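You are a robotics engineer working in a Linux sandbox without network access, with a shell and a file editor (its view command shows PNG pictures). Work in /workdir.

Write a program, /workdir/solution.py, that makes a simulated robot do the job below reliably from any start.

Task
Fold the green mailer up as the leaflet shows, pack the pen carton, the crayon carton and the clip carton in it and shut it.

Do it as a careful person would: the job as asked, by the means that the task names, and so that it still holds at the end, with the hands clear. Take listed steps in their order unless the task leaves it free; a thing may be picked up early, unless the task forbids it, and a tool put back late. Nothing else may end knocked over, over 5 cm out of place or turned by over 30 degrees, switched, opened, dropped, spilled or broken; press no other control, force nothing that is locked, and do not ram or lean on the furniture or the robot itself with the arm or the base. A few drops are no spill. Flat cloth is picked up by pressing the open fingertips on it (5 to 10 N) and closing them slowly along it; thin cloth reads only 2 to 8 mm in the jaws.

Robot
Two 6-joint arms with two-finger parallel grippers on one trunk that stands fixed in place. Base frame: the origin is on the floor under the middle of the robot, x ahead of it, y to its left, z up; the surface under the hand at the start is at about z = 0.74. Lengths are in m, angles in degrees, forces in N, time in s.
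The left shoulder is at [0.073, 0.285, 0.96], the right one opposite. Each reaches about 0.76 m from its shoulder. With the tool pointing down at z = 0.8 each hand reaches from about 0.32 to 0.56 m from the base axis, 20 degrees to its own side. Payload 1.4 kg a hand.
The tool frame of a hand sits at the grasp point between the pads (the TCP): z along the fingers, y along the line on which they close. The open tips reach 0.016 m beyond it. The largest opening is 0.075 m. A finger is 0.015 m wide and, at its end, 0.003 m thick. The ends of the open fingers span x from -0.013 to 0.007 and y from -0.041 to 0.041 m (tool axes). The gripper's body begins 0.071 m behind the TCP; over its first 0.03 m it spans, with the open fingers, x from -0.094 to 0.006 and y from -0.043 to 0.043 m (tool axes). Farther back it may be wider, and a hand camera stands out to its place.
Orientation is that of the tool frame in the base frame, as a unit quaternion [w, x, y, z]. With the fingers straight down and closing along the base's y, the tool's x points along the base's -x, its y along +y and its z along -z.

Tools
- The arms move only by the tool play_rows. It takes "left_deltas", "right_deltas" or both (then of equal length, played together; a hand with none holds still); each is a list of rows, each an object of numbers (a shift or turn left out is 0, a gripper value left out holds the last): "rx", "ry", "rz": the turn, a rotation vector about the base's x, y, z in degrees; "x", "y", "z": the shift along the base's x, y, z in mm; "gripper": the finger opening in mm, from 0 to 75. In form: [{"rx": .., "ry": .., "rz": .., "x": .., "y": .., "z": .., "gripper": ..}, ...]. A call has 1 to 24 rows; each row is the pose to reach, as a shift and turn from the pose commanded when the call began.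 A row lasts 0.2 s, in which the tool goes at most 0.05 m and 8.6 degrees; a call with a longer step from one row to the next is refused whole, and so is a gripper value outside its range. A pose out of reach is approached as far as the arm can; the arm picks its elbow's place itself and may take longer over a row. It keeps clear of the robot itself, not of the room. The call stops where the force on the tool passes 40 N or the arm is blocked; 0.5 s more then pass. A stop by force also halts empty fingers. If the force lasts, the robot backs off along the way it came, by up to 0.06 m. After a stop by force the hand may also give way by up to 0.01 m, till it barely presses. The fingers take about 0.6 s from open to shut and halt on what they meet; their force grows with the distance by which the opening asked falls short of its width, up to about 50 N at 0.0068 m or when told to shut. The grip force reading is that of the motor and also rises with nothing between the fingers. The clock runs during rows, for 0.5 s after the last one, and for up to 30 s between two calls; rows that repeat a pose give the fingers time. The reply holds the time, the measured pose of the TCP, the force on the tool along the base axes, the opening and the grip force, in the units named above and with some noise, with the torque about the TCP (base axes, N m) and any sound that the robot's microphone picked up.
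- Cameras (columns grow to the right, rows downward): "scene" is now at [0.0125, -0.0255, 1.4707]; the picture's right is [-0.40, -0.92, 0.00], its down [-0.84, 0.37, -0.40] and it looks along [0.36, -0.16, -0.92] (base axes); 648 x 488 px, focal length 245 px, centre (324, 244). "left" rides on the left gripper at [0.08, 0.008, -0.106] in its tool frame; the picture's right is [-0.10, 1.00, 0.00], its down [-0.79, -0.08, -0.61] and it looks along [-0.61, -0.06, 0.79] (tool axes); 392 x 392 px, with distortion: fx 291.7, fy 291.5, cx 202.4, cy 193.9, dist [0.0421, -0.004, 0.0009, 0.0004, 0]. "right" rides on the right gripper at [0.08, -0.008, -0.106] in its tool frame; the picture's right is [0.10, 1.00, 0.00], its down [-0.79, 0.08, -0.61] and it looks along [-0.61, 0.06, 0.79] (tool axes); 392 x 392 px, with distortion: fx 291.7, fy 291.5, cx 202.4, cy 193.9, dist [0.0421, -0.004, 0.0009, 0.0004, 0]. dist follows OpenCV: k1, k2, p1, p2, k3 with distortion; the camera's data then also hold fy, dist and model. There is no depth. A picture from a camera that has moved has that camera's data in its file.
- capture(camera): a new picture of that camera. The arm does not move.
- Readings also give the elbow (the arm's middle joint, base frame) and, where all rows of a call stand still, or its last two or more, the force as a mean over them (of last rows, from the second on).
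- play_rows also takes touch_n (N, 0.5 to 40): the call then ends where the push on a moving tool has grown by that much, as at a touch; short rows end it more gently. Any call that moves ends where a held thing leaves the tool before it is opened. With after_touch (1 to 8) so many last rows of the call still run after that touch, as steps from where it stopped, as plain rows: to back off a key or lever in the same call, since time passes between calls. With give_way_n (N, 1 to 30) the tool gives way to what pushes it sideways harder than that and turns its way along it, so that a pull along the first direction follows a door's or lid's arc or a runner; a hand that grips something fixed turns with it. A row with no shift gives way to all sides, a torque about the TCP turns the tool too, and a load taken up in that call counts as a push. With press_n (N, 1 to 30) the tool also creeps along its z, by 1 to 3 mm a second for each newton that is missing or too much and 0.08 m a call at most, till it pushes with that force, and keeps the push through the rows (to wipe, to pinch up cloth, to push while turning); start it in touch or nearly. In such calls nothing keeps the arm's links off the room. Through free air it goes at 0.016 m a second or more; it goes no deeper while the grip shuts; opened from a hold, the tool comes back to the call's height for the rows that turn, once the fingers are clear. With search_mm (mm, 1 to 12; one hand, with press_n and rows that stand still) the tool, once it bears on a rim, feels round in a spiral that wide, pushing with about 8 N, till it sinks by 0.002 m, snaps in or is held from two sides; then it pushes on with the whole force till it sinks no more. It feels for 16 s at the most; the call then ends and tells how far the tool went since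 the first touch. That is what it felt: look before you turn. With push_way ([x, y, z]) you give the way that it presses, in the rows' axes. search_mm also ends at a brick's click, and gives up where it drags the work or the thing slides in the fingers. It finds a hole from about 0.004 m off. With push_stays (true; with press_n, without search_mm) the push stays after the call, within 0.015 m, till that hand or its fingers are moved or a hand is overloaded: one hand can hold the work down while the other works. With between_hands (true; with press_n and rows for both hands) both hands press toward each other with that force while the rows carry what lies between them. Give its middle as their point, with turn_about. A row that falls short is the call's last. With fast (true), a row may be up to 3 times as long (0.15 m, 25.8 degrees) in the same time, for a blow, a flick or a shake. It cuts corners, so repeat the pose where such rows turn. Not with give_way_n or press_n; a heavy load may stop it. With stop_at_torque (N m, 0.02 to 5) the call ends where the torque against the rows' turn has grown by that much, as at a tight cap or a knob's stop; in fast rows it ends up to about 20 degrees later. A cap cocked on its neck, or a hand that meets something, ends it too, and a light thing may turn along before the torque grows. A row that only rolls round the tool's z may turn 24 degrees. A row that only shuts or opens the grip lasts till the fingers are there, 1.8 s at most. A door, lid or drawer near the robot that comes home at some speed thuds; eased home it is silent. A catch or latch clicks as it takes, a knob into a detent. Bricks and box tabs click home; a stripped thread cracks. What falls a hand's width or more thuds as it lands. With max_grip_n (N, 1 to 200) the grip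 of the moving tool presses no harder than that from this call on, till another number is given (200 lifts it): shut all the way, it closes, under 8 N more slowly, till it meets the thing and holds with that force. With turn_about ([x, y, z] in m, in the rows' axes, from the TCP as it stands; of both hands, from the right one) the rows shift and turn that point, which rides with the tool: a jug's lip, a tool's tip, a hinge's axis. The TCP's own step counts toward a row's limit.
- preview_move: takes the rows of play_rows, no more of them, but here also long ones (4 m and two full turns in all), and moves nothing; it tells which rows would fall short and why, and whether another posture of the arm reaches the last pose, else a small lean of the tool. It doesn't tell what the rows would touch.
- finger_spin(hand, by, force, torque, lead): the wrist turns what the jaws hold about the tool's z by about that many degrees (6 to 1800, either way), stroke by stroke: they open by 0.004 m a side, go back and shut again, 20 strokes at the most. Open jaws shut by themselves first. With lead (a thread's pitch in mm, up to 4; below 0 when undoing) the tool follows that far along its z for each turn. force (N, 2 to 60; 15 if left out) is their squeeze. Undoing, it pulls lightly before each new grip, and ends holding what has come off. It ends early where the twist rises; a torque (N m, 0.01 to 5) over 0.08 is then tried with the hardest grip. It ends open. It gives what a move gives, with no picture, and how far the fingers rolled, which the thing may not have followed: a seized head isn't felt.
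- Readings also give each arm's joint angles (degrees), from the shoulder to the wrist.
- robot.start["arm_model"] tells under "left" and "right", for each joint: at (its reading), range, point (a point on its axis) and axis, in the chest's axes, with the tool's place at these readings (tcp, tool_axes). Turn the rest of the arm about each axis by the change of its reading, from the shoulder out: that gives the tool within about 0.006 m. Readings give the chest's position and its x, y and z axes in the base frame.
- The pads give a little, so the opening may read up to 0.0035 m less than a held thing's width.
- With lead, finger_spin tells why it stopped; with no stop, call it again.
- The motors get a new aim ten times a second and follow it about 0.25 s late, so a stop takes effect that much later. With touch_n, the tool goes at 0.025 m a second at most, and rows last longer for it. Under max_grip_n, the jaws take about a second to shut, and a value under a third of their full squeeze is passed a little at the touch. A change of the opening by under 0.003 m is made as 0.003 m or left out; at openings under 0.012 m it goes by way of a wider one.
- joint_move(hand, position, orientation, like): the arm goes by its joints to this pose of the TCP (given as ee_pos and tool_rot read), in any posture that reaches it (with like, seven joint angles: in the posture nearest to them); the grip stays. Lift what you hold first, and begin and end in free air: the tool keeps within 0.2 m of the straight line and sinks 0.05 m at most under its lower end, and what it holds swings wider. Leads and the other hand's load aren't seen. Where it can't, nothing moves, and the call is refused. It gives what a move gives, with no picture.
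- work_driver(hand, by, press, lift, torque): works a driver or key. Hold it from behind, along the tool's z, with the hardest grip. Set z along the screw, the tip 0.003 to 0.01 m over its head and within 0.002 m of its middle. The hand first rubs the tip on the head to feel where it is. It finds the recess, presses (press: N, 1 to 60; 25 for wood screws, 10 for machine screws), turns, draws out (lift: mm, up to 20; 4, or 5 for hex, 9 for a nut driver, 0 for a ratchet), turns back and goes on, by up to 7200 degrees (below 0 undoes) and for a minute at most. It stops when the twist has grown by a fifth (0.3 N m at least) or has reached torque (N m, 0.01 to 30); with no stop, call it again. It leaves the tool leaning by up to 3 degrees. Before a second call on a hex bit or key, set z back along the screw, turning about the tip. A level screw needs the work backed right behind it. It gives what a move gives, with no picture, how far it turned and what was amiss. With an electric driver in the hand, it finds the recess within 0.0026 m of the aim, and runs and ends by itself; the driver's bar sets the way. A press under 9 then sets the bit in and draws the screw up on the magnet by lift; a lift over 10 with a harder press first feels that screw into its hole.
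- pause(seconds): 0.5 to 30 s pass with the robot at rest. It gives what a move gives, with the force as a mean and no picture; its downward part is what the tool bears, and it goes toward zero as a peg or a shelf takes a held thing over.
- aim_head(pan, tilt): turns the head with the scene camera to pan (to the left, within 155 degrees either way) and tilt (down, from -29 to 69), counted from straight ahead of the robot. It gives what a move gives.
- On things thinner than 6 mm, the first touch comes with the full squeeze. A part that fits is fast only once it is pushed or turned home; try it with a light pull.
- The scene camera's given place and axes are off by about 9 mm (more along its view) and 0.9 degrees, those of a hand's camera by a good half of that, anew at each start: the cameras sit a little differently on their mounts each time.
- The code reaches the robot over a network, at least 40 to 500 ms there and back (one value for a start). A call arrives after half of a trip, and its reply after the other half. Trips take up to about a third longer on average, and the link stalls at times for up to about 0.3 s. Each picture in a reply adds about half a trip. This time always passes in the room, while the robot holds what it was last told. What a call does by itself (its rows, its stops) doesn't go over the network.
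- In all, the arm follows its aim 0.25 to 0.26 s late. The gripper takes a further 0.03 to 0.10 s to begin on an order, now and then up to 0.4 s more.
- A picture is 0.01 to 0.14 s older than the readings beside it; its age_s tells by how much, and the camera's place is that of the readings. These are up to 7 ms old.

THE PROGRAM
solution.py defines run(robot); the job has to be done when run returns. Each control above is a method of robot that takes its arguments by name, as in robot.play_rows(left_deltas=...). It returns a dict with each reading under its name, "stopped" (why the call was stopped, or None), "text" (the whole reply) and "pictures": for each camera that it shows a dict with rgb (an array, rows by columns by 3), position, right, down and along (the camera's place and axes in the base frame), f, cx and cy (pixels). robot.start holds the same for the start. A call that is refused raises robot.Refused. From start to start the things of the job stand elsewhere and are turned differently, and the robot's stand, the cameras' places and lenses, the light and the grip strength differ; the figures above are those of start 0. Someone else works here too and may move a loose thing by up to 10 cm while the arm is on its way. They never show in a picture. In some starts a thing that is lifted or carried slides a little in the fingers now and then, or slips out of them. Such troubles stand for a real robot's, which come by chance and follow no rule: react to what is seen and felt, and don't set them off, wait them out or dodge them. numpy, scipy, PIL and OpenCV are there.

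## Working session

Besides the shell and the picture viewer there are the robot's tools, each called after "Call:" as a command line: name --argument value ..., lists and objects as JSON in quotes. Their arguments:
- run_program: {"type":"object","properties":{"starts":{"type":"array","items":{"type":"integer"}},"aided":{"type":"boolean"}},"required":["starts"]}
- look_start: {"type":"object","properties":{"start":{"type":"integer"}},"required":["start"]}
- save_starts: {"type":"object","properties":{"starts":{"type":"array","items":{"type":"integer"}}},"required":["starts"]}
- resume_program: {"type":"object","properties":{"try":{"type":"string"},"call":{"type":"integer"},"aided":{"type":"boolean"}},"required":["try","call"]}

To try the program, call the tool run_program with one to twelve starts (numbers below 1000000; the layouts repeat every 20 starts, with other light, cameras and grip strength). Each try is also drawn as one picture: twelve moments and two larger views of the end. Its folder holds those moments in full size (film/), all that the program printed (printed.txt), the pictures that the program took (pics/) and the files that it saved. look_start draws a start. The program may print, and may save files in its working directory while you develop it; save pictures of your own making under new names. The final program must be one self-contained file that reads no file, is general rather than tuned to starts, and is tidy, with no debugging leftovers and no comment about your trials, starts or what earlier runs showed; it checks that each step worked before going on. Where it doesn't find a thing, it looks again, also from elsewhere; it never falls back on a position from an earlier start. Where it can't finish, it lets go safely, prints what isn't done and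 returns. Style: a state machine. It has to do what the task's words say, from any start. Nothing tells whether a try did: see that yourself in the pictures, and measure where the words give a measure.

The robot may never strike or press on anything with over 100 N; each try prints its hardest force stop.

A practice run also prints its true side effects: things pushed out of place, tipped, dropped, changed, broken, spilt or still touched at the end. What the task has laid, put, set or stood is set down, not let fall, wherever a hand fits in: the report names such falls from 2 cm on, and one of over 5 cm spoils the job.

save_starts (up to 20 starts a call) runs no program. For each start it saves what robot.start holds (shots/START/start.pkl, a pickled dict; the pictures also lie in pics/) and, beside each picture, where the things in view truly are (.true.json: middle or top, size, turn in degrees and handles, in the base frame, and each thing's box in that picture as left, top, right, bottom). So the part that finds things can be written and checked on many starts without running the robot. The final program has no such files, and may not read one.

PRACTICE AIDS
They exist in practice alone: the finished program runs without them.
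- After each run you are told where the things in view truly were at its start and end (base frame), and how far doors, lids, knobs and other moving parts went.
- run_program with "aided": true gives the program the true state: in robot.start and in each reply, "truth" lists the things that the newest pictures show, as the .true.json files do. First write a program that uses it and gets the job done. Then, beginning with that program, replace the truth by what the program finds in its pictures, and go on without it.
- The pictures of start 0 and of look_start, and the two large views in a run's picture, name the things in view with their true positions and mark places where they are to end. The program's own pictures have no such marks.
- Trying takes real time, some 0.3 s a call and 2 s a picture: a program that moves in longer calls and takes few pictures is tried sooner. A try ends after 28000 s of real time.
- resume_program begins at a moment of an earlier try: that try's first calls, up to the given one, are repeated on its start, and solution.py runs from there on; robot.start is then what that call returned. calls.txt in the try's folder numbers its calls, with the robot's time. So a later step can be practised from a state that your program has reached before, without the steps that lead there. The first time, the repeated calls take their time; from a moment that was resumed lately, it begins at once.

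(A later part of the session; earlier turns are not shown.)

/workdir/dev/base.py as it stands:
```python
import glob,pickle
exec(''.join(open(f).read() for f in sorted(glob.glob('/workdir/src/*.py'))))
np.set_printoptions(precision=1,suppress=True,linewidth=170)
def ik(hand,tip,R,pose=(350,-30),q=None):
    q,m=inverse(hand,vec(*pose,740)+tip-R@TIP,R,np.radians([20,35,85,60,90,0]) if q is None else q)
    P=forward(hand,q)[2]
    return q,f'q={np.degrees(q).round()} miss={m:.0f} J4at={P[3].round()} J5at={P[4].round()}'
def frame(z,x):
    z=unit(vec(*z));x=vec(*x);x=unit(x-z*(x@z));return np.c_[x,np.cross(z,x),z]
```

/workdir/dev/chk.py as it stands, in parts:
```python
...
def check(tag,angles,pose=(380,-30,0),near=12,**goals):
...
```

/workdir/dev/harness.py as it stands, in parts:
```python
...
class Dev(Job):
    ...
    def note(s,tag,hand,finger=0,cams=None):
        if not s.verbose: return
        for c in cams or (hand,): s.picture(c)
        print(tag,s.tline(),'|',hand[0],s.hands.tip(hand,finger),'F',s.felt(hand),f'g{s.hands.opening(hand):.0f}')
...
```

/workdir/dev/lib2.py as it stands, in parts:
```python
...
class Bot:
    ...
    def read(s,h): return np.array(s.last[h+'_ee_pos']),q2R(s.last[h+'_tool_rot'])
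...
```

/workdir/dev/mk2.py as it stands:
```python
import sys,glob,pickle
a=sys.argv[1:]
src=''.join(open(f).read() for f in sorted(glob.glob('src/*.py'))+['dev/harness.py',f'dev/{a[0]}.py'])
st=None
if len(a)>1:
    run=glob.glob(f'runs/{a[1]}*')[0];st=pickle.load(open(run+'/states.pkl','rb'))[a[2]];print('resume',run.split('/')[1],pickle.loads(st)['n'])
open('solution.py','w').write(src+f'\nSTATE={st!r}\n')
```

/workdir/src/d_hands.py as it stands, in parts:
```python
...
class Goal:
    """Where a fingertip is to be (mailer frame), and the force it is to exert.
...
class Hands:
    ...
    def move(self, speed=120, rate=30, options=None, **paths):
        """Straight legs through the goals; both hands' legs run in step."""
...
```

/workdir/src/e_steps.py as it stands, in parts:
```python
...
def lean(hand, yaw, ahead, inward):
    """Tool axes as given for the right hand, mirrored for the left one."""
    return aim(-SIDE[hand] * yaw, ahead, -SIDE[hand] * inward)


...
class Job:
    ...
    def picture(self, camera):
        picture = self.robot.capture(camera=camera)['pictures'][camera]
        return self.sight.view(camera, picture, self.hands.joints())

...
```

Call:
resume_program --try "076_start8" --call 246 --aided true

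```text
start 8: the program ran to its end; ended at 380 s after 29 calls; force stops 0; side effects: pen mailer back is still touched; pen mailer left back ear is still touched; pen mailer right side is still touched; pen mailer right inner is still touched; picture: runs/079_start8/film.png
truly, at the start (base frame, m): green mailer middle [0.373, -0.047, 0.741], turned -86.0 degrees; pen carton middle [0.566, 0.187, 0.748], turned -64.0 degrees; green mailer inside top [0.377, -0.047, 0.743], turned -86.0 degrees; crayon carton middle [0.404, 0.281, 0.748], turned -97.0 degrees; clip carton middle [0.422, -0.38, 0.749], turned -116.0 degrees; green mailer right front ear middle [0.291, -0.179, 0.741], turned to -0.0 degrees (shut 90.0, open 0.0); green mailer front wall middle [0.28, -0.054, 0.741], turned to 0.0 degrees (shut 90.0, open 0.0); green mailer right outer wall middle [0.383, -0.187, 0.741], turned to -0.0 degrees (shut 90.0, open 0.0); green mailer right wall top middle [0.386, -0.226, 0.741], turned to 0.0 degrees (shut 90.0, open 0.0); green mailer right inner wall middle [0.389, -0.265, 0.741], turned to 0.0 degrees (shut 90.0, open 0.0); green mailer right back ear middle [0.473, -0.165, 0.741], turned to 0.0 degrees (shut 90.0, open 0.0); green mailer back wall middle [0.466, -0.04, 0.741], turned to -0.0 degrees (shut 90.0, open 0.0); green mailer left front ear middle [0.272, 0.071, 0.741], turned to -0.0 degrees (shut 90.0, open 0.0); green mailer left outer wall middle [0.363, 0.093, 0.741], turned to -0.0 degrees (shut 90.0, open 0.0); green mailer right lid wing middle [0.565, -0.152, 0.741], turned to 0.0 degrees (shut 90.0, open 0.0); green mailer left back ear middle [0.455, 0.085, 0.741], turned to 0.0 degrees (shut 90.0, open 0.0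)
truly, at the end (base frame, m): green mailer middle [0.403, -0.055, 0.741], turned -91.0 degrees; pen carton middle [0.574, 0.1, 0.748], turned -52.0 degrees; green mailer inside top [0.407, -0.055, 0.743], turned -91.0 degrees; crayon carton middle [0.403, 0.281, 0.748], turned -96.0 degrees; clip carton middle [0.422, -0.38, 0.749], turned -116.0 degrees; green mailer right outer wall middle [0.401, -0.158, 0.778], turned to 90.3 degrees (shut 90.0, open 0.0); green mailer right inner wall middle [0.402, -0.152, 0.781], turned to 111.0 degrees (shut 90.0, open 0.0); green mailer right front ear middle [0.37, -0.155, 0.777], turned to 89.8 degrees (shut 90.0, open 0.0); green mailer left back ear middle [0.457, 0.019, 0.777], turned to 172.0 degrees (shut 90.0, open 0.0); green mailer right wall top middle [0.401, -0.155, 0.816], turned to 69.1 degrees (shut 90.0, open 0.0); green mailer left lid wing middle [0.475, 0.063, 0.867], turned to 1.5 degrees (shut 90.0, open 0.0); green mailer left front ear middle [0.372, 0.042, 0.777], turned to 96.5 degrees (shut 90.0, open 0.0); green mailer left outer wall middle [0.404, 0.085, 0.742], turned to 0.3 degrees (shut 90.0, open 0.0); green mailer back wall middle [0.46, -0.056, 0.778], turned to 89.4 degrees (shut 90.0, open 0.0); green mailer front wall middle [0.346, -0.055, 0.778], turned to 89.4 degrees (shut 90.0, open 0.0); green mailer left wall top middle [0.405, 0.125, 0.742], turned to 0.4 degrees (shut 90.0, open 0.0)
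truly, parts that move: green mailer right front ear turns from 90 (shut) to 0 (open) degrees: -0 at the start, -0 to 103.3 on the way, 89.8 at the end; green mailer front wall turns from 90 (shut) to 0 (open) degrees: 0 at the start, 0 to 89.4 on the way, 89.4 at the end; green mailer right outer wall turns from 90 (shut) to 0 (open) degrees: -0 at the start, -0 to 90.6 on the way, 90.3 at the end; green mailer right wall top turns from 90 (shut) to 0 (open) degrees: 0 at the start, 0 to 99 on the way, 69.1 at the end; green mailer right inner wall turns from 90 (shut) to 0 (open) degrees: 0 at the start, 0 to 111 on the way, 111 at the end; green mailer right back ear turns from 90 (shut) to 0 (open) degrees: 0 at the start, 0 to 103.5 on the way, 89.8 at the end; green mailer back wall turns from 90 (shut) to 0 (open) degrees: -0 at the start, -0 to 89.4 on the way, 89.4 at the end; green mailer left front ear turns from 90 (shut) to 0 (open) degrees: -0 at the start, -0 to 96.5 on the way, 96.5 at the end
  look bw=82 lbe=172 lfe=96 rbe=104 rfe=103 rlw=16 @389,-54,-2 | est [382.6 -41.8   0.4] 0.94 fw~88 lid~-13 tf~-4
rocked bw=80 fw=89 lbe=172 lfe=96 low=2 lid=-15 @397,-58,-1 tilt3 | r [  -9.9 -271.1   12.9] F [ 1.   1.6 -1.3] g0
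under bw=82 fw=89 lbe=172 lfe=96 lid=-15 rfe=103 riw=7 row=7 rwt=7 @405,-50,-1 | r [  -0.3 -241.7   24.4] F [ 1.3  3.3 -0. ] g0
up bw=82 lbe=172 lfe=96 lid=-15 rbe=103 rfe=103 riw=6 rlw=16 row=91 rwt=7 @404,-52,-1 | r [  -3.2 -102.   108.3] F [ 1.   3.3 -2.8] g24
  look bw=89 lbe=172 lfe=96 rbe=103 rfe=103 riw=7 rlw=16 row=91 rwt=8 @403,-53,-1 | est [396.1 -39.7   1. ] 0.78 fw~83 lid~-13 tf~-4
  look bw=89 lbe=172 lfe=96 rbe=104 rfe=103 riw=10 rlw=16 row=91 rwt=68 @403,-53,-1 | est [396.4 -40.1   1.2] 0.89 fw~82 lid~-13 tf~-4
95 bw=89 lbe=172 lfe=96 rbe=104 rfe=103 riw=10 rlw=16 row=91 rwt=90 @403,-54,-1 | r [ -8.4 -53.5  71.1] F [-0.3 -0.1 -1.5] g58
115 bw=89 fw=89 lbe=172 lfe=96 rbe=102 rfe=102 riw=23 row=91 rwt=93 @403,-54,-1 | r [ -4.4 -46.6  54.1] F [-0.2 -0.7 -2. ] g58
140 bw=89 fw=89 lbe=172 lfe=96 rbe=95 rfe=95 riw=45 row=90 rwt=99 @403,-54,-1 | r [ -4.3 -60.5  29. ] F [-0.6 -1.1 -0.3] g48
160 bw=89 fw=89 lbe=172 lfe=96 rbe=93 rfe=93 riw=62 row=90 rwt=99 @402,-56,-1 | r [ -4.2 -76.3  15.4] F [ 1.2 -0.8 -4.7] g31
172 bw=89 fw=89 lbe=172 lfe=96 rbe=91 rfe=91 riw=97 row=90 rwt=74 @403,-55,-1 | r [ -3.4 -88.9  15. ] F [ 2.2 -0.3 -6.2] g18
180 bw=89 fw=89 lbe=172 lfe=96 rbe=90 rfe=90 riw=111 row=90 rwt=69 @403,-55,-1 | r [ -4.2 -95.6  15.1] F [ 3.2  1.2 -7.5] g9
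  look bw=89 fw=89 lbe=172 lfe=96 rbe=90 rfe=90 riw=111 row=90 rwt=69 @403,-55,-1 | est [396.1 -42.    1.5] 0.83 lid~-13 tf~-5 rlw~16
```

```bash
cd /workdir; cut -c1-170 runs/068*/printed.txt; python dev/show.py 079 -4: 450
```

```text
A fw=91 rfe=90 riw=32 row=90 rwt=46 @399,-41,0 | r [ -8.8 -63.6  87.8] F [ 0.5  2.6 -3.4] g61
  look fw=91 rfe=90 riw=32 row=90 rwt=46 @399,-41,0 | est [392.2 -29.4   1.7] 0.81 rlw~19
(95, 45, 24, 58, 2.2, 1) fw=91 rfe=90 riw=31 row=90 rwt=67 @399,-41,0 | r [ -9.4 -53.7  74. ] F [-0.2  0.4 -2.2] g58
(115, 52, 8, 57, 2, 1.2) fw=91 rfe=90 riw=30 row=90 rwt=91 @399,-41,0 | r [ -9.6 -50.4  51.7] F [-0.3 -0.1 -1.5] g58
(140, 58, 0, 48, 2, 1.2) fw=91 rfe=90 riw=47 row=89 rwt=98 @399,-41,0 | r [ -9.1 -60.7  29.2] F [ 0.5 -0.7 -3.8] g48
(160, 61, 0, 32, 1.5, 1) fw=91 rfe=90 riw=63 row=89 rwt=98 @399,-41,0 | r [ -7.4 -75.3  16.8] F [ 0.4 -0.9 -4.7] g33
  !! 183 {'heard': 'click, click', 'stopped in row 4 (right hand)': 'the held thing left the tool; the commanded pose is now the measured one'}
a move was broken off: stopped in row 4 (right hand): the held thing left the tool; the commanded pose is now the measured one
(172, 62, 0, 18, 1, 1) fw=91 rfe=90 riw=99 row=90 rwt=80 @400,-42,0 | r [-11.5 -91.4   9.8] F [0. 0. 0.] g18
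(180, 62, 0, 0, 0, 0) fw=91 rfe=90 riw=100 row=90 rwt=81 @400,-42,-1 | r [-11.9 -94.    9.5] F [0.6 0.2 0.7] g8
(180, 62, 0, 0, 0, 0) fw=91 rfe=90 riw=100 row=90 rwt=81 @400,-42,-1 | r [-12.  -93.9   9.5] F [0.6 0.2 0.8] g8
(165, 62, 0, 30, 0, 0) fw=90 rfe=90 riw=98 row=90 rwt=81 @400,-42,-1 | r [-10.1 -81.6  13. ] F [-0.1  0.2  2.3] g28
runs/079_start8 4
```

View /workdir/v/a.png

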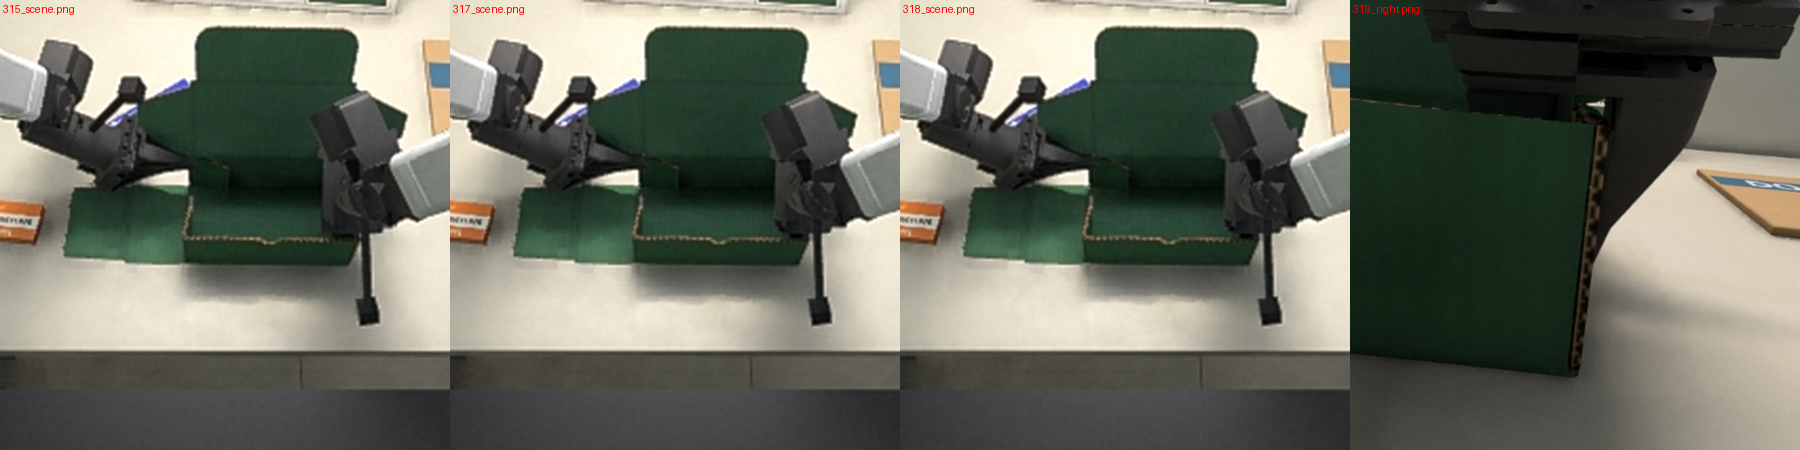

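```bash
cd /workdir; cat > dev/w8.py <<'E'
def job(j):
    j.verbose=True;H=j.hands
    def g(u,z,ah,grip,F): return Goal((u,-100,z),lean('right',0,ah,0),grip,0,(0,0,-F))
    H.move(right=[g(-4,15,32,14,0),g(-4,24,32,14,0),g(14,26,40,14,0)],speed=30);j.note('loose','right',0,('scene',))
    for z,F in ((20,0),(16,2),(14,5),(12,10),(10,15)):
        H.move(right=[g(14,z,40,14,F)]*2,speed=25);j.note(f'{z} {F}','right',0,('scene',))
    j.picture('right')
    H.move(right=[g(14,12,40,0,15)]*4,speed=25);j.note('shut','right',0,('scene',))
E
python dev/mk2.py w8 079 right
cat > dev/k13.py <<'E'
exec(open('dev/chk.py').read())
for pose in ((376,-30,0),(365,-30,0),(403,-55,-3)):
    A={'front wall':88,'back wall':88,'lid':-13,f'right lid wing':20,'right outer wall':90,'right wall top':70,'right inner wall':110}
    check('',A,pose,8,right=Goal((14,-100,14),lean('right',0,40,0),14,0,(0,0,-15)),left=Goal((14,100,14),lean('left',0,40,0),14,0,(0,0,-15)))
E
python dev/k13.py
```

```text
resume 079_start8 275
: [r robot5 body>riw:1 body>row:3 body>rwt:0 f+1>riw:3 f+1>rwt:4 f-1>row:2 f-1>rwt:3 tip+1>riw:3 tip-1>row:2] [l robot11] gap 56/56 (J5m-J5m)
: [r robot-4 body>riw:1 body>row:3 body>rwt:0 f+1>riw:3 f+1>rwt:4 f-1>row:2 f-1>rwt:3 tip+1>riw:3 tip-1>row:2] [l robot1] gap 54/54 (J5m-J5m)
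: [r robot24 body>riw:1 body>row:3 body>rwt:0 f+1>riw:3 f+1>rwt:4 f-1>row:2 f-1>rwt:3 tip+1>riw:3 tip-1>row:2] [l] gap 61/61 (J5m-J5m)
```

```bash
cd /workdir && ls && wc -l src/*.py && cat dev/w8.py && cat dev/w7.py && cat dev/mk2.py && cat dev/harness.py
```

```text
dev
pics
runs
shots
solution.py
src
start0
v
  132 src/a_geo.py
  140 src/b_model.py
  270 src/c_sight.py
  234 src/d_hands.py
  181 src/e_steps.py
  103 src/f_walls.py
  109 src/g_sides.py
 1169 total
def job(j):
    j.verbose=True;H=j.hands
    def g(u,z,ah,grip,F): return Goal((u,-100,z),lean('right',0,ah,0),grip,0,(0,0,-F))
    H.move(right=[g(-4,15,32,14,0),g(-4,24,32,14,0),g(14,26,40,14,0)],speed=30);j.note('loose','right',0,('scene',))
    for z,F in ((20,0),(16,2),(14,5),(12,10),(10,15)):
        H.move(right=[g(14,z,40,14,F)]*2,speed=25);j.note(f'{z} {F}','right',0,('scene',))
    j.picture('right')
    H.move(right=[g(14,12,40,0,15)]*4,speed=25);j.note('shut','right',0,('scene',))
def job(j):
    j.verbose=True;H=j.hands
    j.carry('left',j.on_corner('left','back',76,0),(372,-35,0))
    g=j.on_corner('left','back',76,0,-10*UP);H.move(left=g);j.look()
    j.raise_side('right',g,252);H.move(left=j.on_corner('left','back',85,0,-10*UP));j.look();j.ckpt('up')
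    j.fold_side('right');j.look(('scene','right'));j.ckpt('right')
import sys,glob,pickle
a=sys.argv[1:]
src=''.join(open(f).read() for f in sorted(glob.glob('src/*.py'))+['dev/harness.py',f'dev/{a[0]}.py'])
st=None
if len(a)>1:
    run=glob.glob(f'runs/{a[1]}*')[0];st=pickle.load(open(run+'/states.pkl','rb'))[a[2]];print('resume',run.split('/')[1],pickle.loads(st)['n'])
open('solution.py','w').write(src+f'\nSTATE={st!r}\n')
import pickle
np.set_printoptions(precision=1,suppress=True,linewidth=170)
class Count:
    def __init__(s,r): s.r=r;s.n=0;s.start=r.start;s.Refused=r.Refused;s.truth={};s.log=[]
    def __getattr__(s,k):
        def f(**kw):
            s.n+=1;r=getattr(s.r,k)(**kw)
            if k=='capture':
                for t in r.get('truth',[]): s.truth[t['name'].replace('green mailer ','')]=t
            elif k!='preview_move':
                s.truth={}
                odd={a:b for a,b in r.items() if a not in s.start and 'allow' not in a and 'mean' not in a and 'pressing' not in a and a not in('truth','stops so far','stopped','text','pictures')}
                if odd: print('  !!',s.n,str(odd)[:230])
            return r
        return f
AB=lambda n:''.join(w[0] for w in n.split()) if n!='lid' else 'lid'
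class Dev(Job):
    states={};shots=[];verbose=True
    def ckpt(s,name):
        d={k:v for k,v in vars(s).items() if k not in('robot','sight','hands')}
        s.states[name]=pickle.dumps(dict(n=s.robot.n,sight=vars(s.sight),arms={h:vars(a) for h,a in s.hands.arms.items()},reply=dict(s.hands.reply,pictures=None,truth=None),job=d))
        pickle.dump(s.states,open('states.pkl','wb'))
    def picture(s,c):
        r=s.robot.capture(camera=c);p=r['pictures'][c];j=s.hands.joints()
        s.shots.append(dict(n=s.robot.n,name=c,pic=p,joints=j,truth=r.get('truth'),x=s.sight.x.copy(),cov=s.sight.cov.copy(),mount=s.sight.mount,grip={h:s.hands.opening(h) for h in HANDS}))
        return s.sight.view(c,p,j)
    def tr(s): return {n:t['now'] for n,t in s.robot.truth.items() if 'now' in t}
    def tline(s):
        b=s.robot.truth.get('green mailer')
        return ' '.join(f'{AB(n)}={a:.0f}' for n,a in sorted(s.tr().items()) if abs(a)>1.5)+(f" @{b['centre'][0]*1000:.0f},{b['centre'][1]*1000:.0f},{b['yaw']+90:.0f}"+(f" tilt{b['tilt']}" if b['tilt'] else '') if b else '')
    def note(s,tag,hand,finger=0,cams=None):
        if not s.verbose: return
        for c in cams or (hand,): s.picture(c)
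        print(tag,s.tline(),'|',hand[0],s.hands.tip(hand,finger),'F',s.felt(hand),f'g{s.hands.opening(hand):.0f}')
    def felt(s,hand):
        H=s.hands;q=read_joints(H.reply,hand);qc=inverse(hand,*H.arms[hand].cmd,q)[0];p,R,P,A=forward(hand,q)
        w=1/(JOINT_DRAG*JOINT_STIFFNESS);J=np.cross(A,p+R@TIP-P)
        return H.frame()[1].T@np.linalg.lstsq(J*w[:,None],(qc-q)*JOINT_STIFFNESS*w,rcond=None)[0]
    def tlook(s,tag,cams=('scene',),kw=None):
        "pose from the pictures, angles from the truth"
        V=[s.picture(c) for c in cams];s.sight.expect({n:a for n,a in s.sight.angles.items()},3);s.sight.expect(kw or {},8);s.sight.expect(s.tr(),0.5);s.sight.loosen(s.sight.pose.copy());f=s.sight.fit(V,(20,14,10,7,5,4,3,3))
        print(tag,s.tline(),'| est',s.sight.pose*[1,1,57.3],round(f,2),' '.join(f'{AB(n)}~{a:.0f}' for n,a in s.sight.angles.items() if n not in s.tr() and abs(a)>2))
    def look(s,cameras=('scene',),expect=None,spread=8):
        if AIDED: return s.tlook('  look',cameras,expect)
        return Job.look(s,cameras,expect,spread)
AIDED=True
def run(robot):
    r=Count(robot)
    if STATE:
        d=pickle.loads(STATE);r.n=d['n'];r.start=d['reply']
        j=Dev.__new__(Dev);j.robot=r;j.sight=Sight.__new__(Sight);vars(j.sight).update(d['sight']);j.hands=Hands(r,j.sight);vars(j).update(d['job'])
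        for h in HANDS: vars(j.hands.arms[h]).update(d['arms'][h])
    else: j=Dev(r)
    try: job(j)
    except Trouble as e: print('TROUBLE',e)
    finally: pickle.dump(j.shots,open('shots.pkl','wb'))

def frame(z,x):
    z=unit(vec(*z));x=vec(*x);x=unit(x-z*(x@z));return np.c_[x,np.cross(z,x),z]
def preview(j,**paths):
    "paths: hand -> list of (tip, axes); short rows are returned"
    H=j.hands;d={}
    for h,P in paths.items():
        d[h+'_deltas']=[];c=H.arms[h].cmd
        for tip,R in P:
            p,R=forward(h,H.posture(h,Goal(tip,R,0)))[:2]
            d[h+'_deltas'].append(dict(zip(('x','y','z','rx','ry','rz'),np.r_[p-c[0],np.degrees(rotvec(R@c[1].T))].tolist())))
    return j.robot.preview_move(**d)
```

```bash
cd /workdir && cat src/g_sides.py src/d_hands.py
```

```text
    # -- ears and side walls

    @staticmethod
    def on_front(angle, grip, down=0.0, off=0.0):
        """The left hand's near pad on the front wall's outer face, from above."""
        p, n = on_wall(-56.5, 180 - angle, 46, 63)
        return Goal(p + (1.5 + off) * n, turn(0, angle - 90, 0) @ lean('left', 90, 0, 26), grip, -1, -down * UP)

    def grip_front(self):
        stand = self.sight.angles['front wall']
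        astride, above = self.on_front(stand, 44, off=18), self.on_front(stand, 44, off=18)
        above.tip -= 70 * above.axes[:, 2]
        self.hands.swing(left=above)
        self.hands.move(left=astride, speed=60)
        self.hands.move(left=[self.on_front(stand, 12, off=4), self.on_front(stand, 0, 4)], speed=25)
        self.carry('left', self.on_front(83, 0), (376, -30, 0))
        self.hands.move(left=self.on_front(83, 0, 10))
        self.note('gripped', 'left', -1, ('scene',))

    def leave_front(self):
        clear = self.on_front(83, 30, off=12)
        clear.tip -= 60 * clear.axes[:, 2]
        self.hands.move(left=[self.on_front(83, 0), self.on_front(83, 30, off=12), clear], speed=60)

    @staticmethod
    def on_corner(hand, wall, angle, grip, force=(0, 0, 0), out=80, off=0.0):
        """The fingers, from the side, astride of an end wall; the outer pad is `off` mm from it."""
        ahead = AHEAD[wall]
        p, n = on_wall(56.5, angle, 50, SIDE[hand] * out)
        p = (p - (1.5 + off) * n) * (ahead, 1, 0) + 51 * UP
        axes = turn(0, ahead * min(90 - angle, 12), 0) @ lean(hand, *CORNER_TILT[wall])
        return Goal(p, axes, grip, -SIDE[hand], force)

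    def grip_back(self):
        """Take the back wall by its left end, and stand it upright."""
        stand = self.sight.angles['back wall']
        self.hands.swing(left=self.on_corner('left', 'back', stand, 60, out=190, off=30))
        self.hands.move(left=self.on_corner('left', 'back', stand, 60, out=84, off=30), speed=80)
        self.note('astride', 'left', -1, ('scene', 'left'))
        self.hands.move(left=[self.on_corner('left', 'back', 76, 24, out=84, off=3),
                              self.on_corner('left', 'back', 81, 0, -3 * UP, 84)], speed=40)
        self.hands.move(left=self.on_corner('left', 'back', 81, 0, -10 * UP, 84))
        self.note('gripped', 'left', -1, ('scene', 'left'))

    def fold_ear(self, hand, wall):
        """Push an ear round the corner and pinch it flat onto its wall, which is held upright."""
        ahead, ear = AHEAD[wall], f'{hand} {wall} ear'
        start, axes = self.sight.angles[ear], self.on_corner(hand, wall, 90, 0).axes

        def push(angle, force=0.0, radius=33):
            p, R = ride(ear, {f'{wall} wall': 84, ear: angle}, mirrored(hand, ahead * 105, 100 + radius, -3), np.eye(3))
            return Goal(p, axes, blend(angle, (20, 0), (75, 58))[0], SIDE[hand], force * R[:, 2])
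        behind = push(start)
        behind.tip[0] = ahead * (max(ahead * push(start, radius=r).tip[0] for r in (0, 51)) + 27)
        self.hands.swing(**{hand: [Goal(behind.tip + mirrored(hand, 0, 35, z), axes, 0) for z in (80, 30)]})
        self.hands.move(**{hand: behind}, speed=80)
        self.hands.move(**{hand: [push(a, 1.5 + max(a, 0) / 90) for a in np.linspace(start, 90, 7)[1:]]}, speed=80)
        self.note('in', hand, SIDE[hand], ('scene',))
        self.hands.move(**{hand: [push(a, 3) for a in (110, 130, 145)]}, speed=60)
        self.note('round', hand, SIDE[hand], ('scene',))
        self.hands.move(**{hand: [self.on_corner(hand, wall, 83, 24, mirrored(hand, 0, -2, 0), 76),
                                  self.on_corner(hand, wall, 83, 4)]}, speed=30)
        self.hands.move(**{hand: [self.on_corner(hand, wall, 83, 0, -8 * UP)] * 2})
        self.note('pinched', hand, 0, ('scene', hand))

    def leave_corner(self, hand, wall, stand=83):
        """Draw the hand out sideways, the outer finger keeping the wall at this angle to the last."""
        self.hands.move(**{hand: [self.on_corner(hand, wall, stand, 0), self.on_corner(hand, wall, stand, 12),
                                  self.on_corner(hand, wall, stand, 34, out=86)]}, speed=25)
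        self.hands.move(**{hand: self.on_corner(hand, wall, stand, 44, out=112)}, speed=25)
        self.hands.move(**{hand: self.on_corner(hand, wall, stand, 44, out=150)})

    def leave_back(self):
        self.hands.move(left=[self.on_corner('left', 'back', 81, 0, out=84), self.on_corner('left', 'back', 81, 30, out=84, off=13),
                              self.on_corner('left', 'back', 81, 30, out=185, off=13)], speed=80)

    @staticmethod
    def on_side(hand, outer, total, radius, tilt, grip, force=0.0, drag=0.0):
        """The inner finger on an inner wall, which is folded over its outer wall by `total`."""
        top = np.clip(total - 35, total * 0.4, 95)
        angles = {f'{hand} outer wall': outer, f'{hand} wall top': top, f'{hand} inner wall': total - top}
        p, R = ride(f'{hand} inner wall', angles, mirrored(hand, -3, 183 + radius, 0), np.eye(3))
        return Goal(p, lean(hand, 0, blend(tilt, (30, 32), (48, 24))[0], tilt), grip, -SIDE[hand], force * R[:, 2] + drag * SIDE[hand] * R[:, 1])

    def raise_side(self, hand, grasp, pivot):
        """While the other hand rocks the mailer about the line `pivot` mm from its middle, get under a side flap."""
        holder, axes = OTHER[hand], lean(hand, 0, 24, 48)
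        R, on_table = turn(4.5 * SIDE[hand], 0, 0), mirrored(holder, 0, pivot, 0)
        rocked = Goal(on_table + R @ (grasp.tip - on_table) + 2 * UP, R @ grasp.axes, grasp.grip, grasp.finger)
        self.hands.swing(**{hand: Goal(mirrored(hand, -8, 280, 70), axes, 0)})
        self.hands.move(**{hand: Goal(mirrored(hand, -8, 270, 14), axes, 0), holder: rocked}, speed=80)
        self.note('rocked', hand, 0, ('scene',))
        self.hands.move(**{hand: [Goal(mirrored(hand, -8, out, 9), axes, 0) for out in (262, 232)]}, speed=60)
        self.hands.move(**{hand: self.on_side(hand, 12, 0, 52, 48, 0, 0.7), holder: grasp}, speed=40)
        self.note('under', hand, 0, ('scene',))
        self.hands.move(**{hand: [self.on_side(hand, *step) for step in (
            (30, 0, 48, 48, 0, 1.2), (55, 0, 42, 48, 0, 1.3), (78, 0, 40, 48, 0, 1.3), (90, 15, 38, 48, 25, 1.7))]}, speed=80)
        self.note('up', hand, 0, ('scene',))

    def fold_side(self, hand):
        """Roll the inner wall over the ears and pinch it home."""
        self.hands.move(**{hand: [self.on_side(hand, 90, 50, 38, 48, 55, 1.8),
                                  self.on_side(hand, 90, 75, 40, 42, 62, 2, 0.5)]}, speed=80)
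        self.look()
        for step in ((95, 45, 24, 58, 2.2, 1), (115, 52, 8, 57, 2, 1.2), (140, 58, 0, 48, 2, 1.2),
                     (160, 61, 0, 32, 1.5, 1), (172, 62, 0, 18, 1, 1), (180, 62, 0, 0)):
            self.hands.move(**{hand: self.on_side(hand, 90, *step)}, speed=60)
            self.note(str(step[0]), hand, -SIDE[hand], ('scene',))
# -------------------------------------------------------------------- moving

class Goal:
    """Where a fingertip is to be (mailer frame), and the force it is to exert.

    finger: 0 for the point between the tips, +1 or -1 for the pad of the finger
    on that side of the tool's y.
    """

    def __init__(self, tip, axes, grip, finger=0, force=(0, 0, 0)):
        self.tip, self.axes, self.grip = vec(*tip), axes, grip
        self.finger, self.force = finger, vec(*force)


class Arm:
    """What one arm was last told: q without, and cmd with the give of its joints."""

    def __init__(self, hand, reply):
        self.hand, self.grip = hand, 1000 * reply[hand + '_gripper_width']
        self.restart(reply)

    def restart(self, reply):
        self.q = read_joints(reply, self.hand)
        self.cmd = read_pose(reply, self.hand)
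        self.force, self.drag, self.pressing = np.zeros(3), np.zeros(6), None

    def order(self, q, push):
        """Joint command that reaches q against friction and the joint torques push."""
        self.drag = np.clip(self.drag + (q - self.q) / np.radians(0.25), -1, 1)
        self.q = q
        return np.clip(q + self.drag * JOINT_DRAG + push / JOINT_STIFFNESS, JOINT_MIN, JOINT_MAX)


class Hands:
    """Both arms, moved in the mailer's frame with the calibration applied."""
    ROW_S = 0.2
    MAX_GIVE = 27.0

    def __init__(self, robot, sight):
        self.robot, self.sight, self.reply = robot, sight, robot.start
        self.arms = {hand: Arm(hand, robot.start) for hand in HANDS}
        self.sounds, self.carrying = [], False

    def joints(self):
        return {hand: read_joints(self.reply, hand) for hand in HANDS}

    def frame(self):
        return vec(*self.sight.pose[:2], TABLE_Z), spin(UP * self.sight.pose[2])

    def tool(self, hand, planned=False):
        """The TCP and the tool's axes in the mailer's frame."""
        q = self.arms[hand].q if planned else read_joints(self.reply, hand)
        p, R = forward(hand, q + self.sight.offsets(hand))[:2]
        origin, axes = self.frame()
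        return axes.T @ (p - origin), axes.T @ R

    def tip(self, hand, finger=0):
        p, R = self.tool(hand)
        return p + R @ (TIP + vec(0, finger * self.opening(hand) / 2, 0))

    def opening(self, hand):
        return 1000 * self.reply[hand + '_gripper_width']

    def solve(self, hand, tip, R, point, q):
        origin, axes = self.frame()
        offsets = self.sight.offsets(hand)
        q, miss = inverse(hand, origin + axes @ (tip - R @ point), axes @ R, q + offsets)
        if miss > 3:
            raise Trouble(f'the {hand} hand cannot reach {np.round(tip)}: {np.degrees(q).round()}')
        return q - offsets

    def posture(self, hand, goal):
        point = TIP + vec(0, goal.finger * goal.grip / 2, 0)
        seed = np.radians([20, 35, 85, 60, 90, 0])
        return self.solve(hand, goal.tip, goal.axes, point, seed)

    def torques(self, hand, q, point, force):
        """Joint torques of a force at this point of the tool, limited by the arm's give."""
        force, sinking = self.frame()[1] @ force, compliance(hand, q, point)[2]
        excess = max(0, -sinking @ force - self.MAX_GIVE)
        return levers(hand, q, point) @ (force + UP * excess / sinking[2])

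    @staticmethod
    def fractions(count, last):
        """Shares of a leg at which its rows lie; the last leg ends gently."""
        shares = list(np.arange(1, count + 1) / count)
        return shares[:-1] + [1 - 0.4 / count, 1 - 0.1 / count, 1] if last and count > 1 else shares

    def move(self, speed=120, rate=30, options=None, **paths):
        """Straight legs through the goals; both hands' legs run in step."""
        paths = {h: [g] if isinstance(g, Goal) else g for h, g in paths.items()}
        legs = len(next(iter(paths.values())))
        saved = {h: dict(vars(self.arms[h])) for h in paths}
        rows = {h: [] for h in paths}
        try:
            for k in range(legs):
                starts, count = {}, 1
                for hand, goals in paths.items():
                    goal, arm = goals[k], self.arms[hand]
                    p, R = self.tool(hand, planned=True)
                    tip = p + R @ (TIP + vec(0, goal.finger * arm.grip / 2, 0))
                    swing = rotvec(goal.axes @ R.T)
                    starts[hand] = tip, R, swing, arm.grip, arm.force
                    count = max(count, np.linalg.norm(goal.tip - tip) / speed / self.ROW_S,
                                np.degrees(np.linalg.norm(swing)) / rate / self.ROW_S,
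                                np.linalg.norm(goal.force - arm.force) / 6)
                for t in self.fractions(int(np.ceil(count - 0.05)), k == legs - 1):
                    for hand, goals in paths.items():
                        goal, arm = goals[k], self.arms[hand]
                        tip, R, swing, grip, force = starts[hand]
                        arm.grip, arm.force = grip + t * (goal.grip - grip), force + t * (goal.force - force)
                        point = TIP + vec(0, goal.finger * arm.grip / 2, 0)
                        q = self.solve(hand, tip + t * (goal.tip - tip), spin(swing * t) @ R, point, arm.q)
                        rows[hand].append((arm.order(q, self.torques(hand, q, point, arm.force)), arm.grip))
        except Trouble:
            for hand in paths:
                vars(self.arms[hand]).update(saved[hand])
            raise
        self.play(rows, options)

    def press(self, hand, force, grips=()):
        """From a light touch, build up this force at the fingertips and keep it, then go through the grips."""
        arm, force = self.arms[hand], self.frame()[1] @ force
        give = compliance(hand, arm.q, TIP) @ force
        way = arm.pressing = unit(give)
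        calls = [[{'gripper': float(grip)} for grip in grips]] if len(grips) else \
            [[{}] * 16] * (1 + int(np.linalg.norm(give) > 105))
        for rows in calls:
            self.send(press_n=float(way @ force), push_way=way.tolist(), push_stays=True, **{hand + '_deltas': rows})
        arm.grip = grips[-1] if len(grips) else arm.grip

    def ease(self, hand):
        """Take the press back, the way it was built up, till the fingertips come free."""
        arm, level = self.arms[hand], self.tip(hand)[2]
        for _ in range(14):
            step = np.clip(3 * (self.reply[hand + '_ft_force'][2] - 3), 10, 45)
            self.reply = self.robot.play_rows(**{hand + '_deltas': [dict(zip('xyz', (-step * arm.pressing).tolist()))]})
            if self.tip(hand)[2] > level + 7:
                break
        arm.restart(self.reply)

    def resync(self, hand):
        """In free air, bring the robot's command and our record of it together again."""
        reply = self.reply
        self.reply = self.robot.joint_move(hand=hand, position=reply[hand + '_ee_pos'],
                                           orientation=reply[hand + '_tool_rot'], like=reply[hand + '_joint angles'])
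        self.arms[hand].restart(reply)

    def swing(self, **paths):
        """Through free air to the goals, by the shortest way of the joints."""
        paths = {h: [g] if isinstance(g, Goal) else g for h, g in paths.items()}
        targets = {h: [self.posture(h, goal) for goal in goals] for h, goals in paths.items()}
        legs = len(next(iter(paths.values())))
        rows = {h: [] for h in paths}
        for k in range(legs):
            starts, count = {h: self.arms[h].q for h in paths}, 1
            for hand in paths:
                poses = [forward(hand, q)[:2] for q in np.linspace(starts[hand], targets[hand][k], 7)]
                count = max(count, *(6 * self.step_size(a, b) / 0.85 for a, b in zip(poses, poses[1:])))
            for t in self.fractions(int(np.ceil(count)), k == legs - 1):
                for hand in paths:
                    arm = self.arms[hand]
                    arm.grip, arm.force = paths[hand][k].grip, np.zeros(3)
                    q = starts[hand] + t * (targets[hand][k] - starts[hand])
                    rows[hand].append((arm.order(q, 0), arm.grip))
        self.play(rows)

    @staticmethod
    def step_size(a, b):
        """A step between two poses as a share of the longest row allowed."""
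        return max(np.linalg.norm(b[0] - a[0]) / 47, np.degrees(np.linalg.norm(rotvec(b[1] @ a[1].T))) / 8.2)

    def play(self, rows, options=None):
        """Play rows of (joint command, opening).

        Card that gives way between the fingers stops the call and slackens both
        arms; unless a load is carried, the rest of the rows is then played on.
        """
        poses = {h: [(*forward(h, q)[:2], grip) for q, grip in row] for h, row in rows.items()}
        for _ in range(4):
            wanted = {h: dict(vars(arm)) for h, arm in self.arms.items()}
            poses, done = self.subdivide(poses), 0
            total = len(next(iter(poses.values())))
            try:
                for chunk in np.array_split(np.arange(total), int(np.ceil(total / 24))):
                    self.send(**{h + '_deltas': self.deltas(h, [poses[h][i] for i in chunk]) for h in poses},
                              **(options or {}))
                    done += len(chunk)
                return
            except Slipped as stop:
                if self.carrying:
                    raise
                done = min(done + stop.row - 1, total - 1)
                poses = {h: row[done:] for h, row in poses.items()}
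                for hand, arm in self.arms.items():
                    if wanted[hand]['pressing'] is None:
                        poses.setdefault(hand, [(*wanted[hand]['cmd'], arm.grip)] * (total - done))
                        vars(arm).update(wanted[hand], cmd=arm.cmd)
        raise Trouble('the card keeps slipping in the fingers')

    def subdivide(self, poses):
        """The same path, in steps that one row may take."""
        steps, last = {h: [] for h in poses}, {h: self.arms[h].cmd for h in poses}
        for row in zip(*poses.values()):
            ends = dict(zip(poses, row))
            parts = max(1, int(np.ceil(max(self.step_size(last[h], ends[h]) for h in poses))))
            for h, (p_end, R_end, grip) in ends.items():
                p, R = last[h][:2]
                steps[h] += [(p + t * (p_end - p), spin(rotvec(R_end @ R.T) * t) @ R, grip)
                             for t in np.arange(1, parts + 1) / parts]
            last = ends
        return steps

    def deltas(self, hand, poses):
        """Rows for these poses, counted from the pose last commanded."""
        (p0, R0), self.arms[hand].cmd = self.arms[hand].cmd, poses[-1][:2]
        return [dict(zip(('x', 'y', 'z', 'rx', 'ry', 'rz', 'gripper'),
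                         np.r_[p - p0, np.degrees(rotvec(R @ R0.T)), np.clip(grip, 0, 75)].tolist()))
                for p, R, grip in poses]

    def send(self, **call):
        self.reply = self.robot.play_rows(**call)
        self.sounds += [str(v) for k, v in self.reply.items() if 'sound' in k or 'heard' in k]
        short = [value for key, value in self.reply.items() if 'out of reach' in key]
        if self.reply['stopped'] or short:
            for arm in self.arms.values():
                arm.restart(self.reply)
            why = self.reply['stopped'] or short[0]
            if 'left the tool' in why:
                rows = re.findall(r'stopped in row (\d+)', ' '.join(self.reply))
                raise Slipped(int(rows[0]) if rows else 1)
            raise Trouble(f'a move was broken off: {why}')
```

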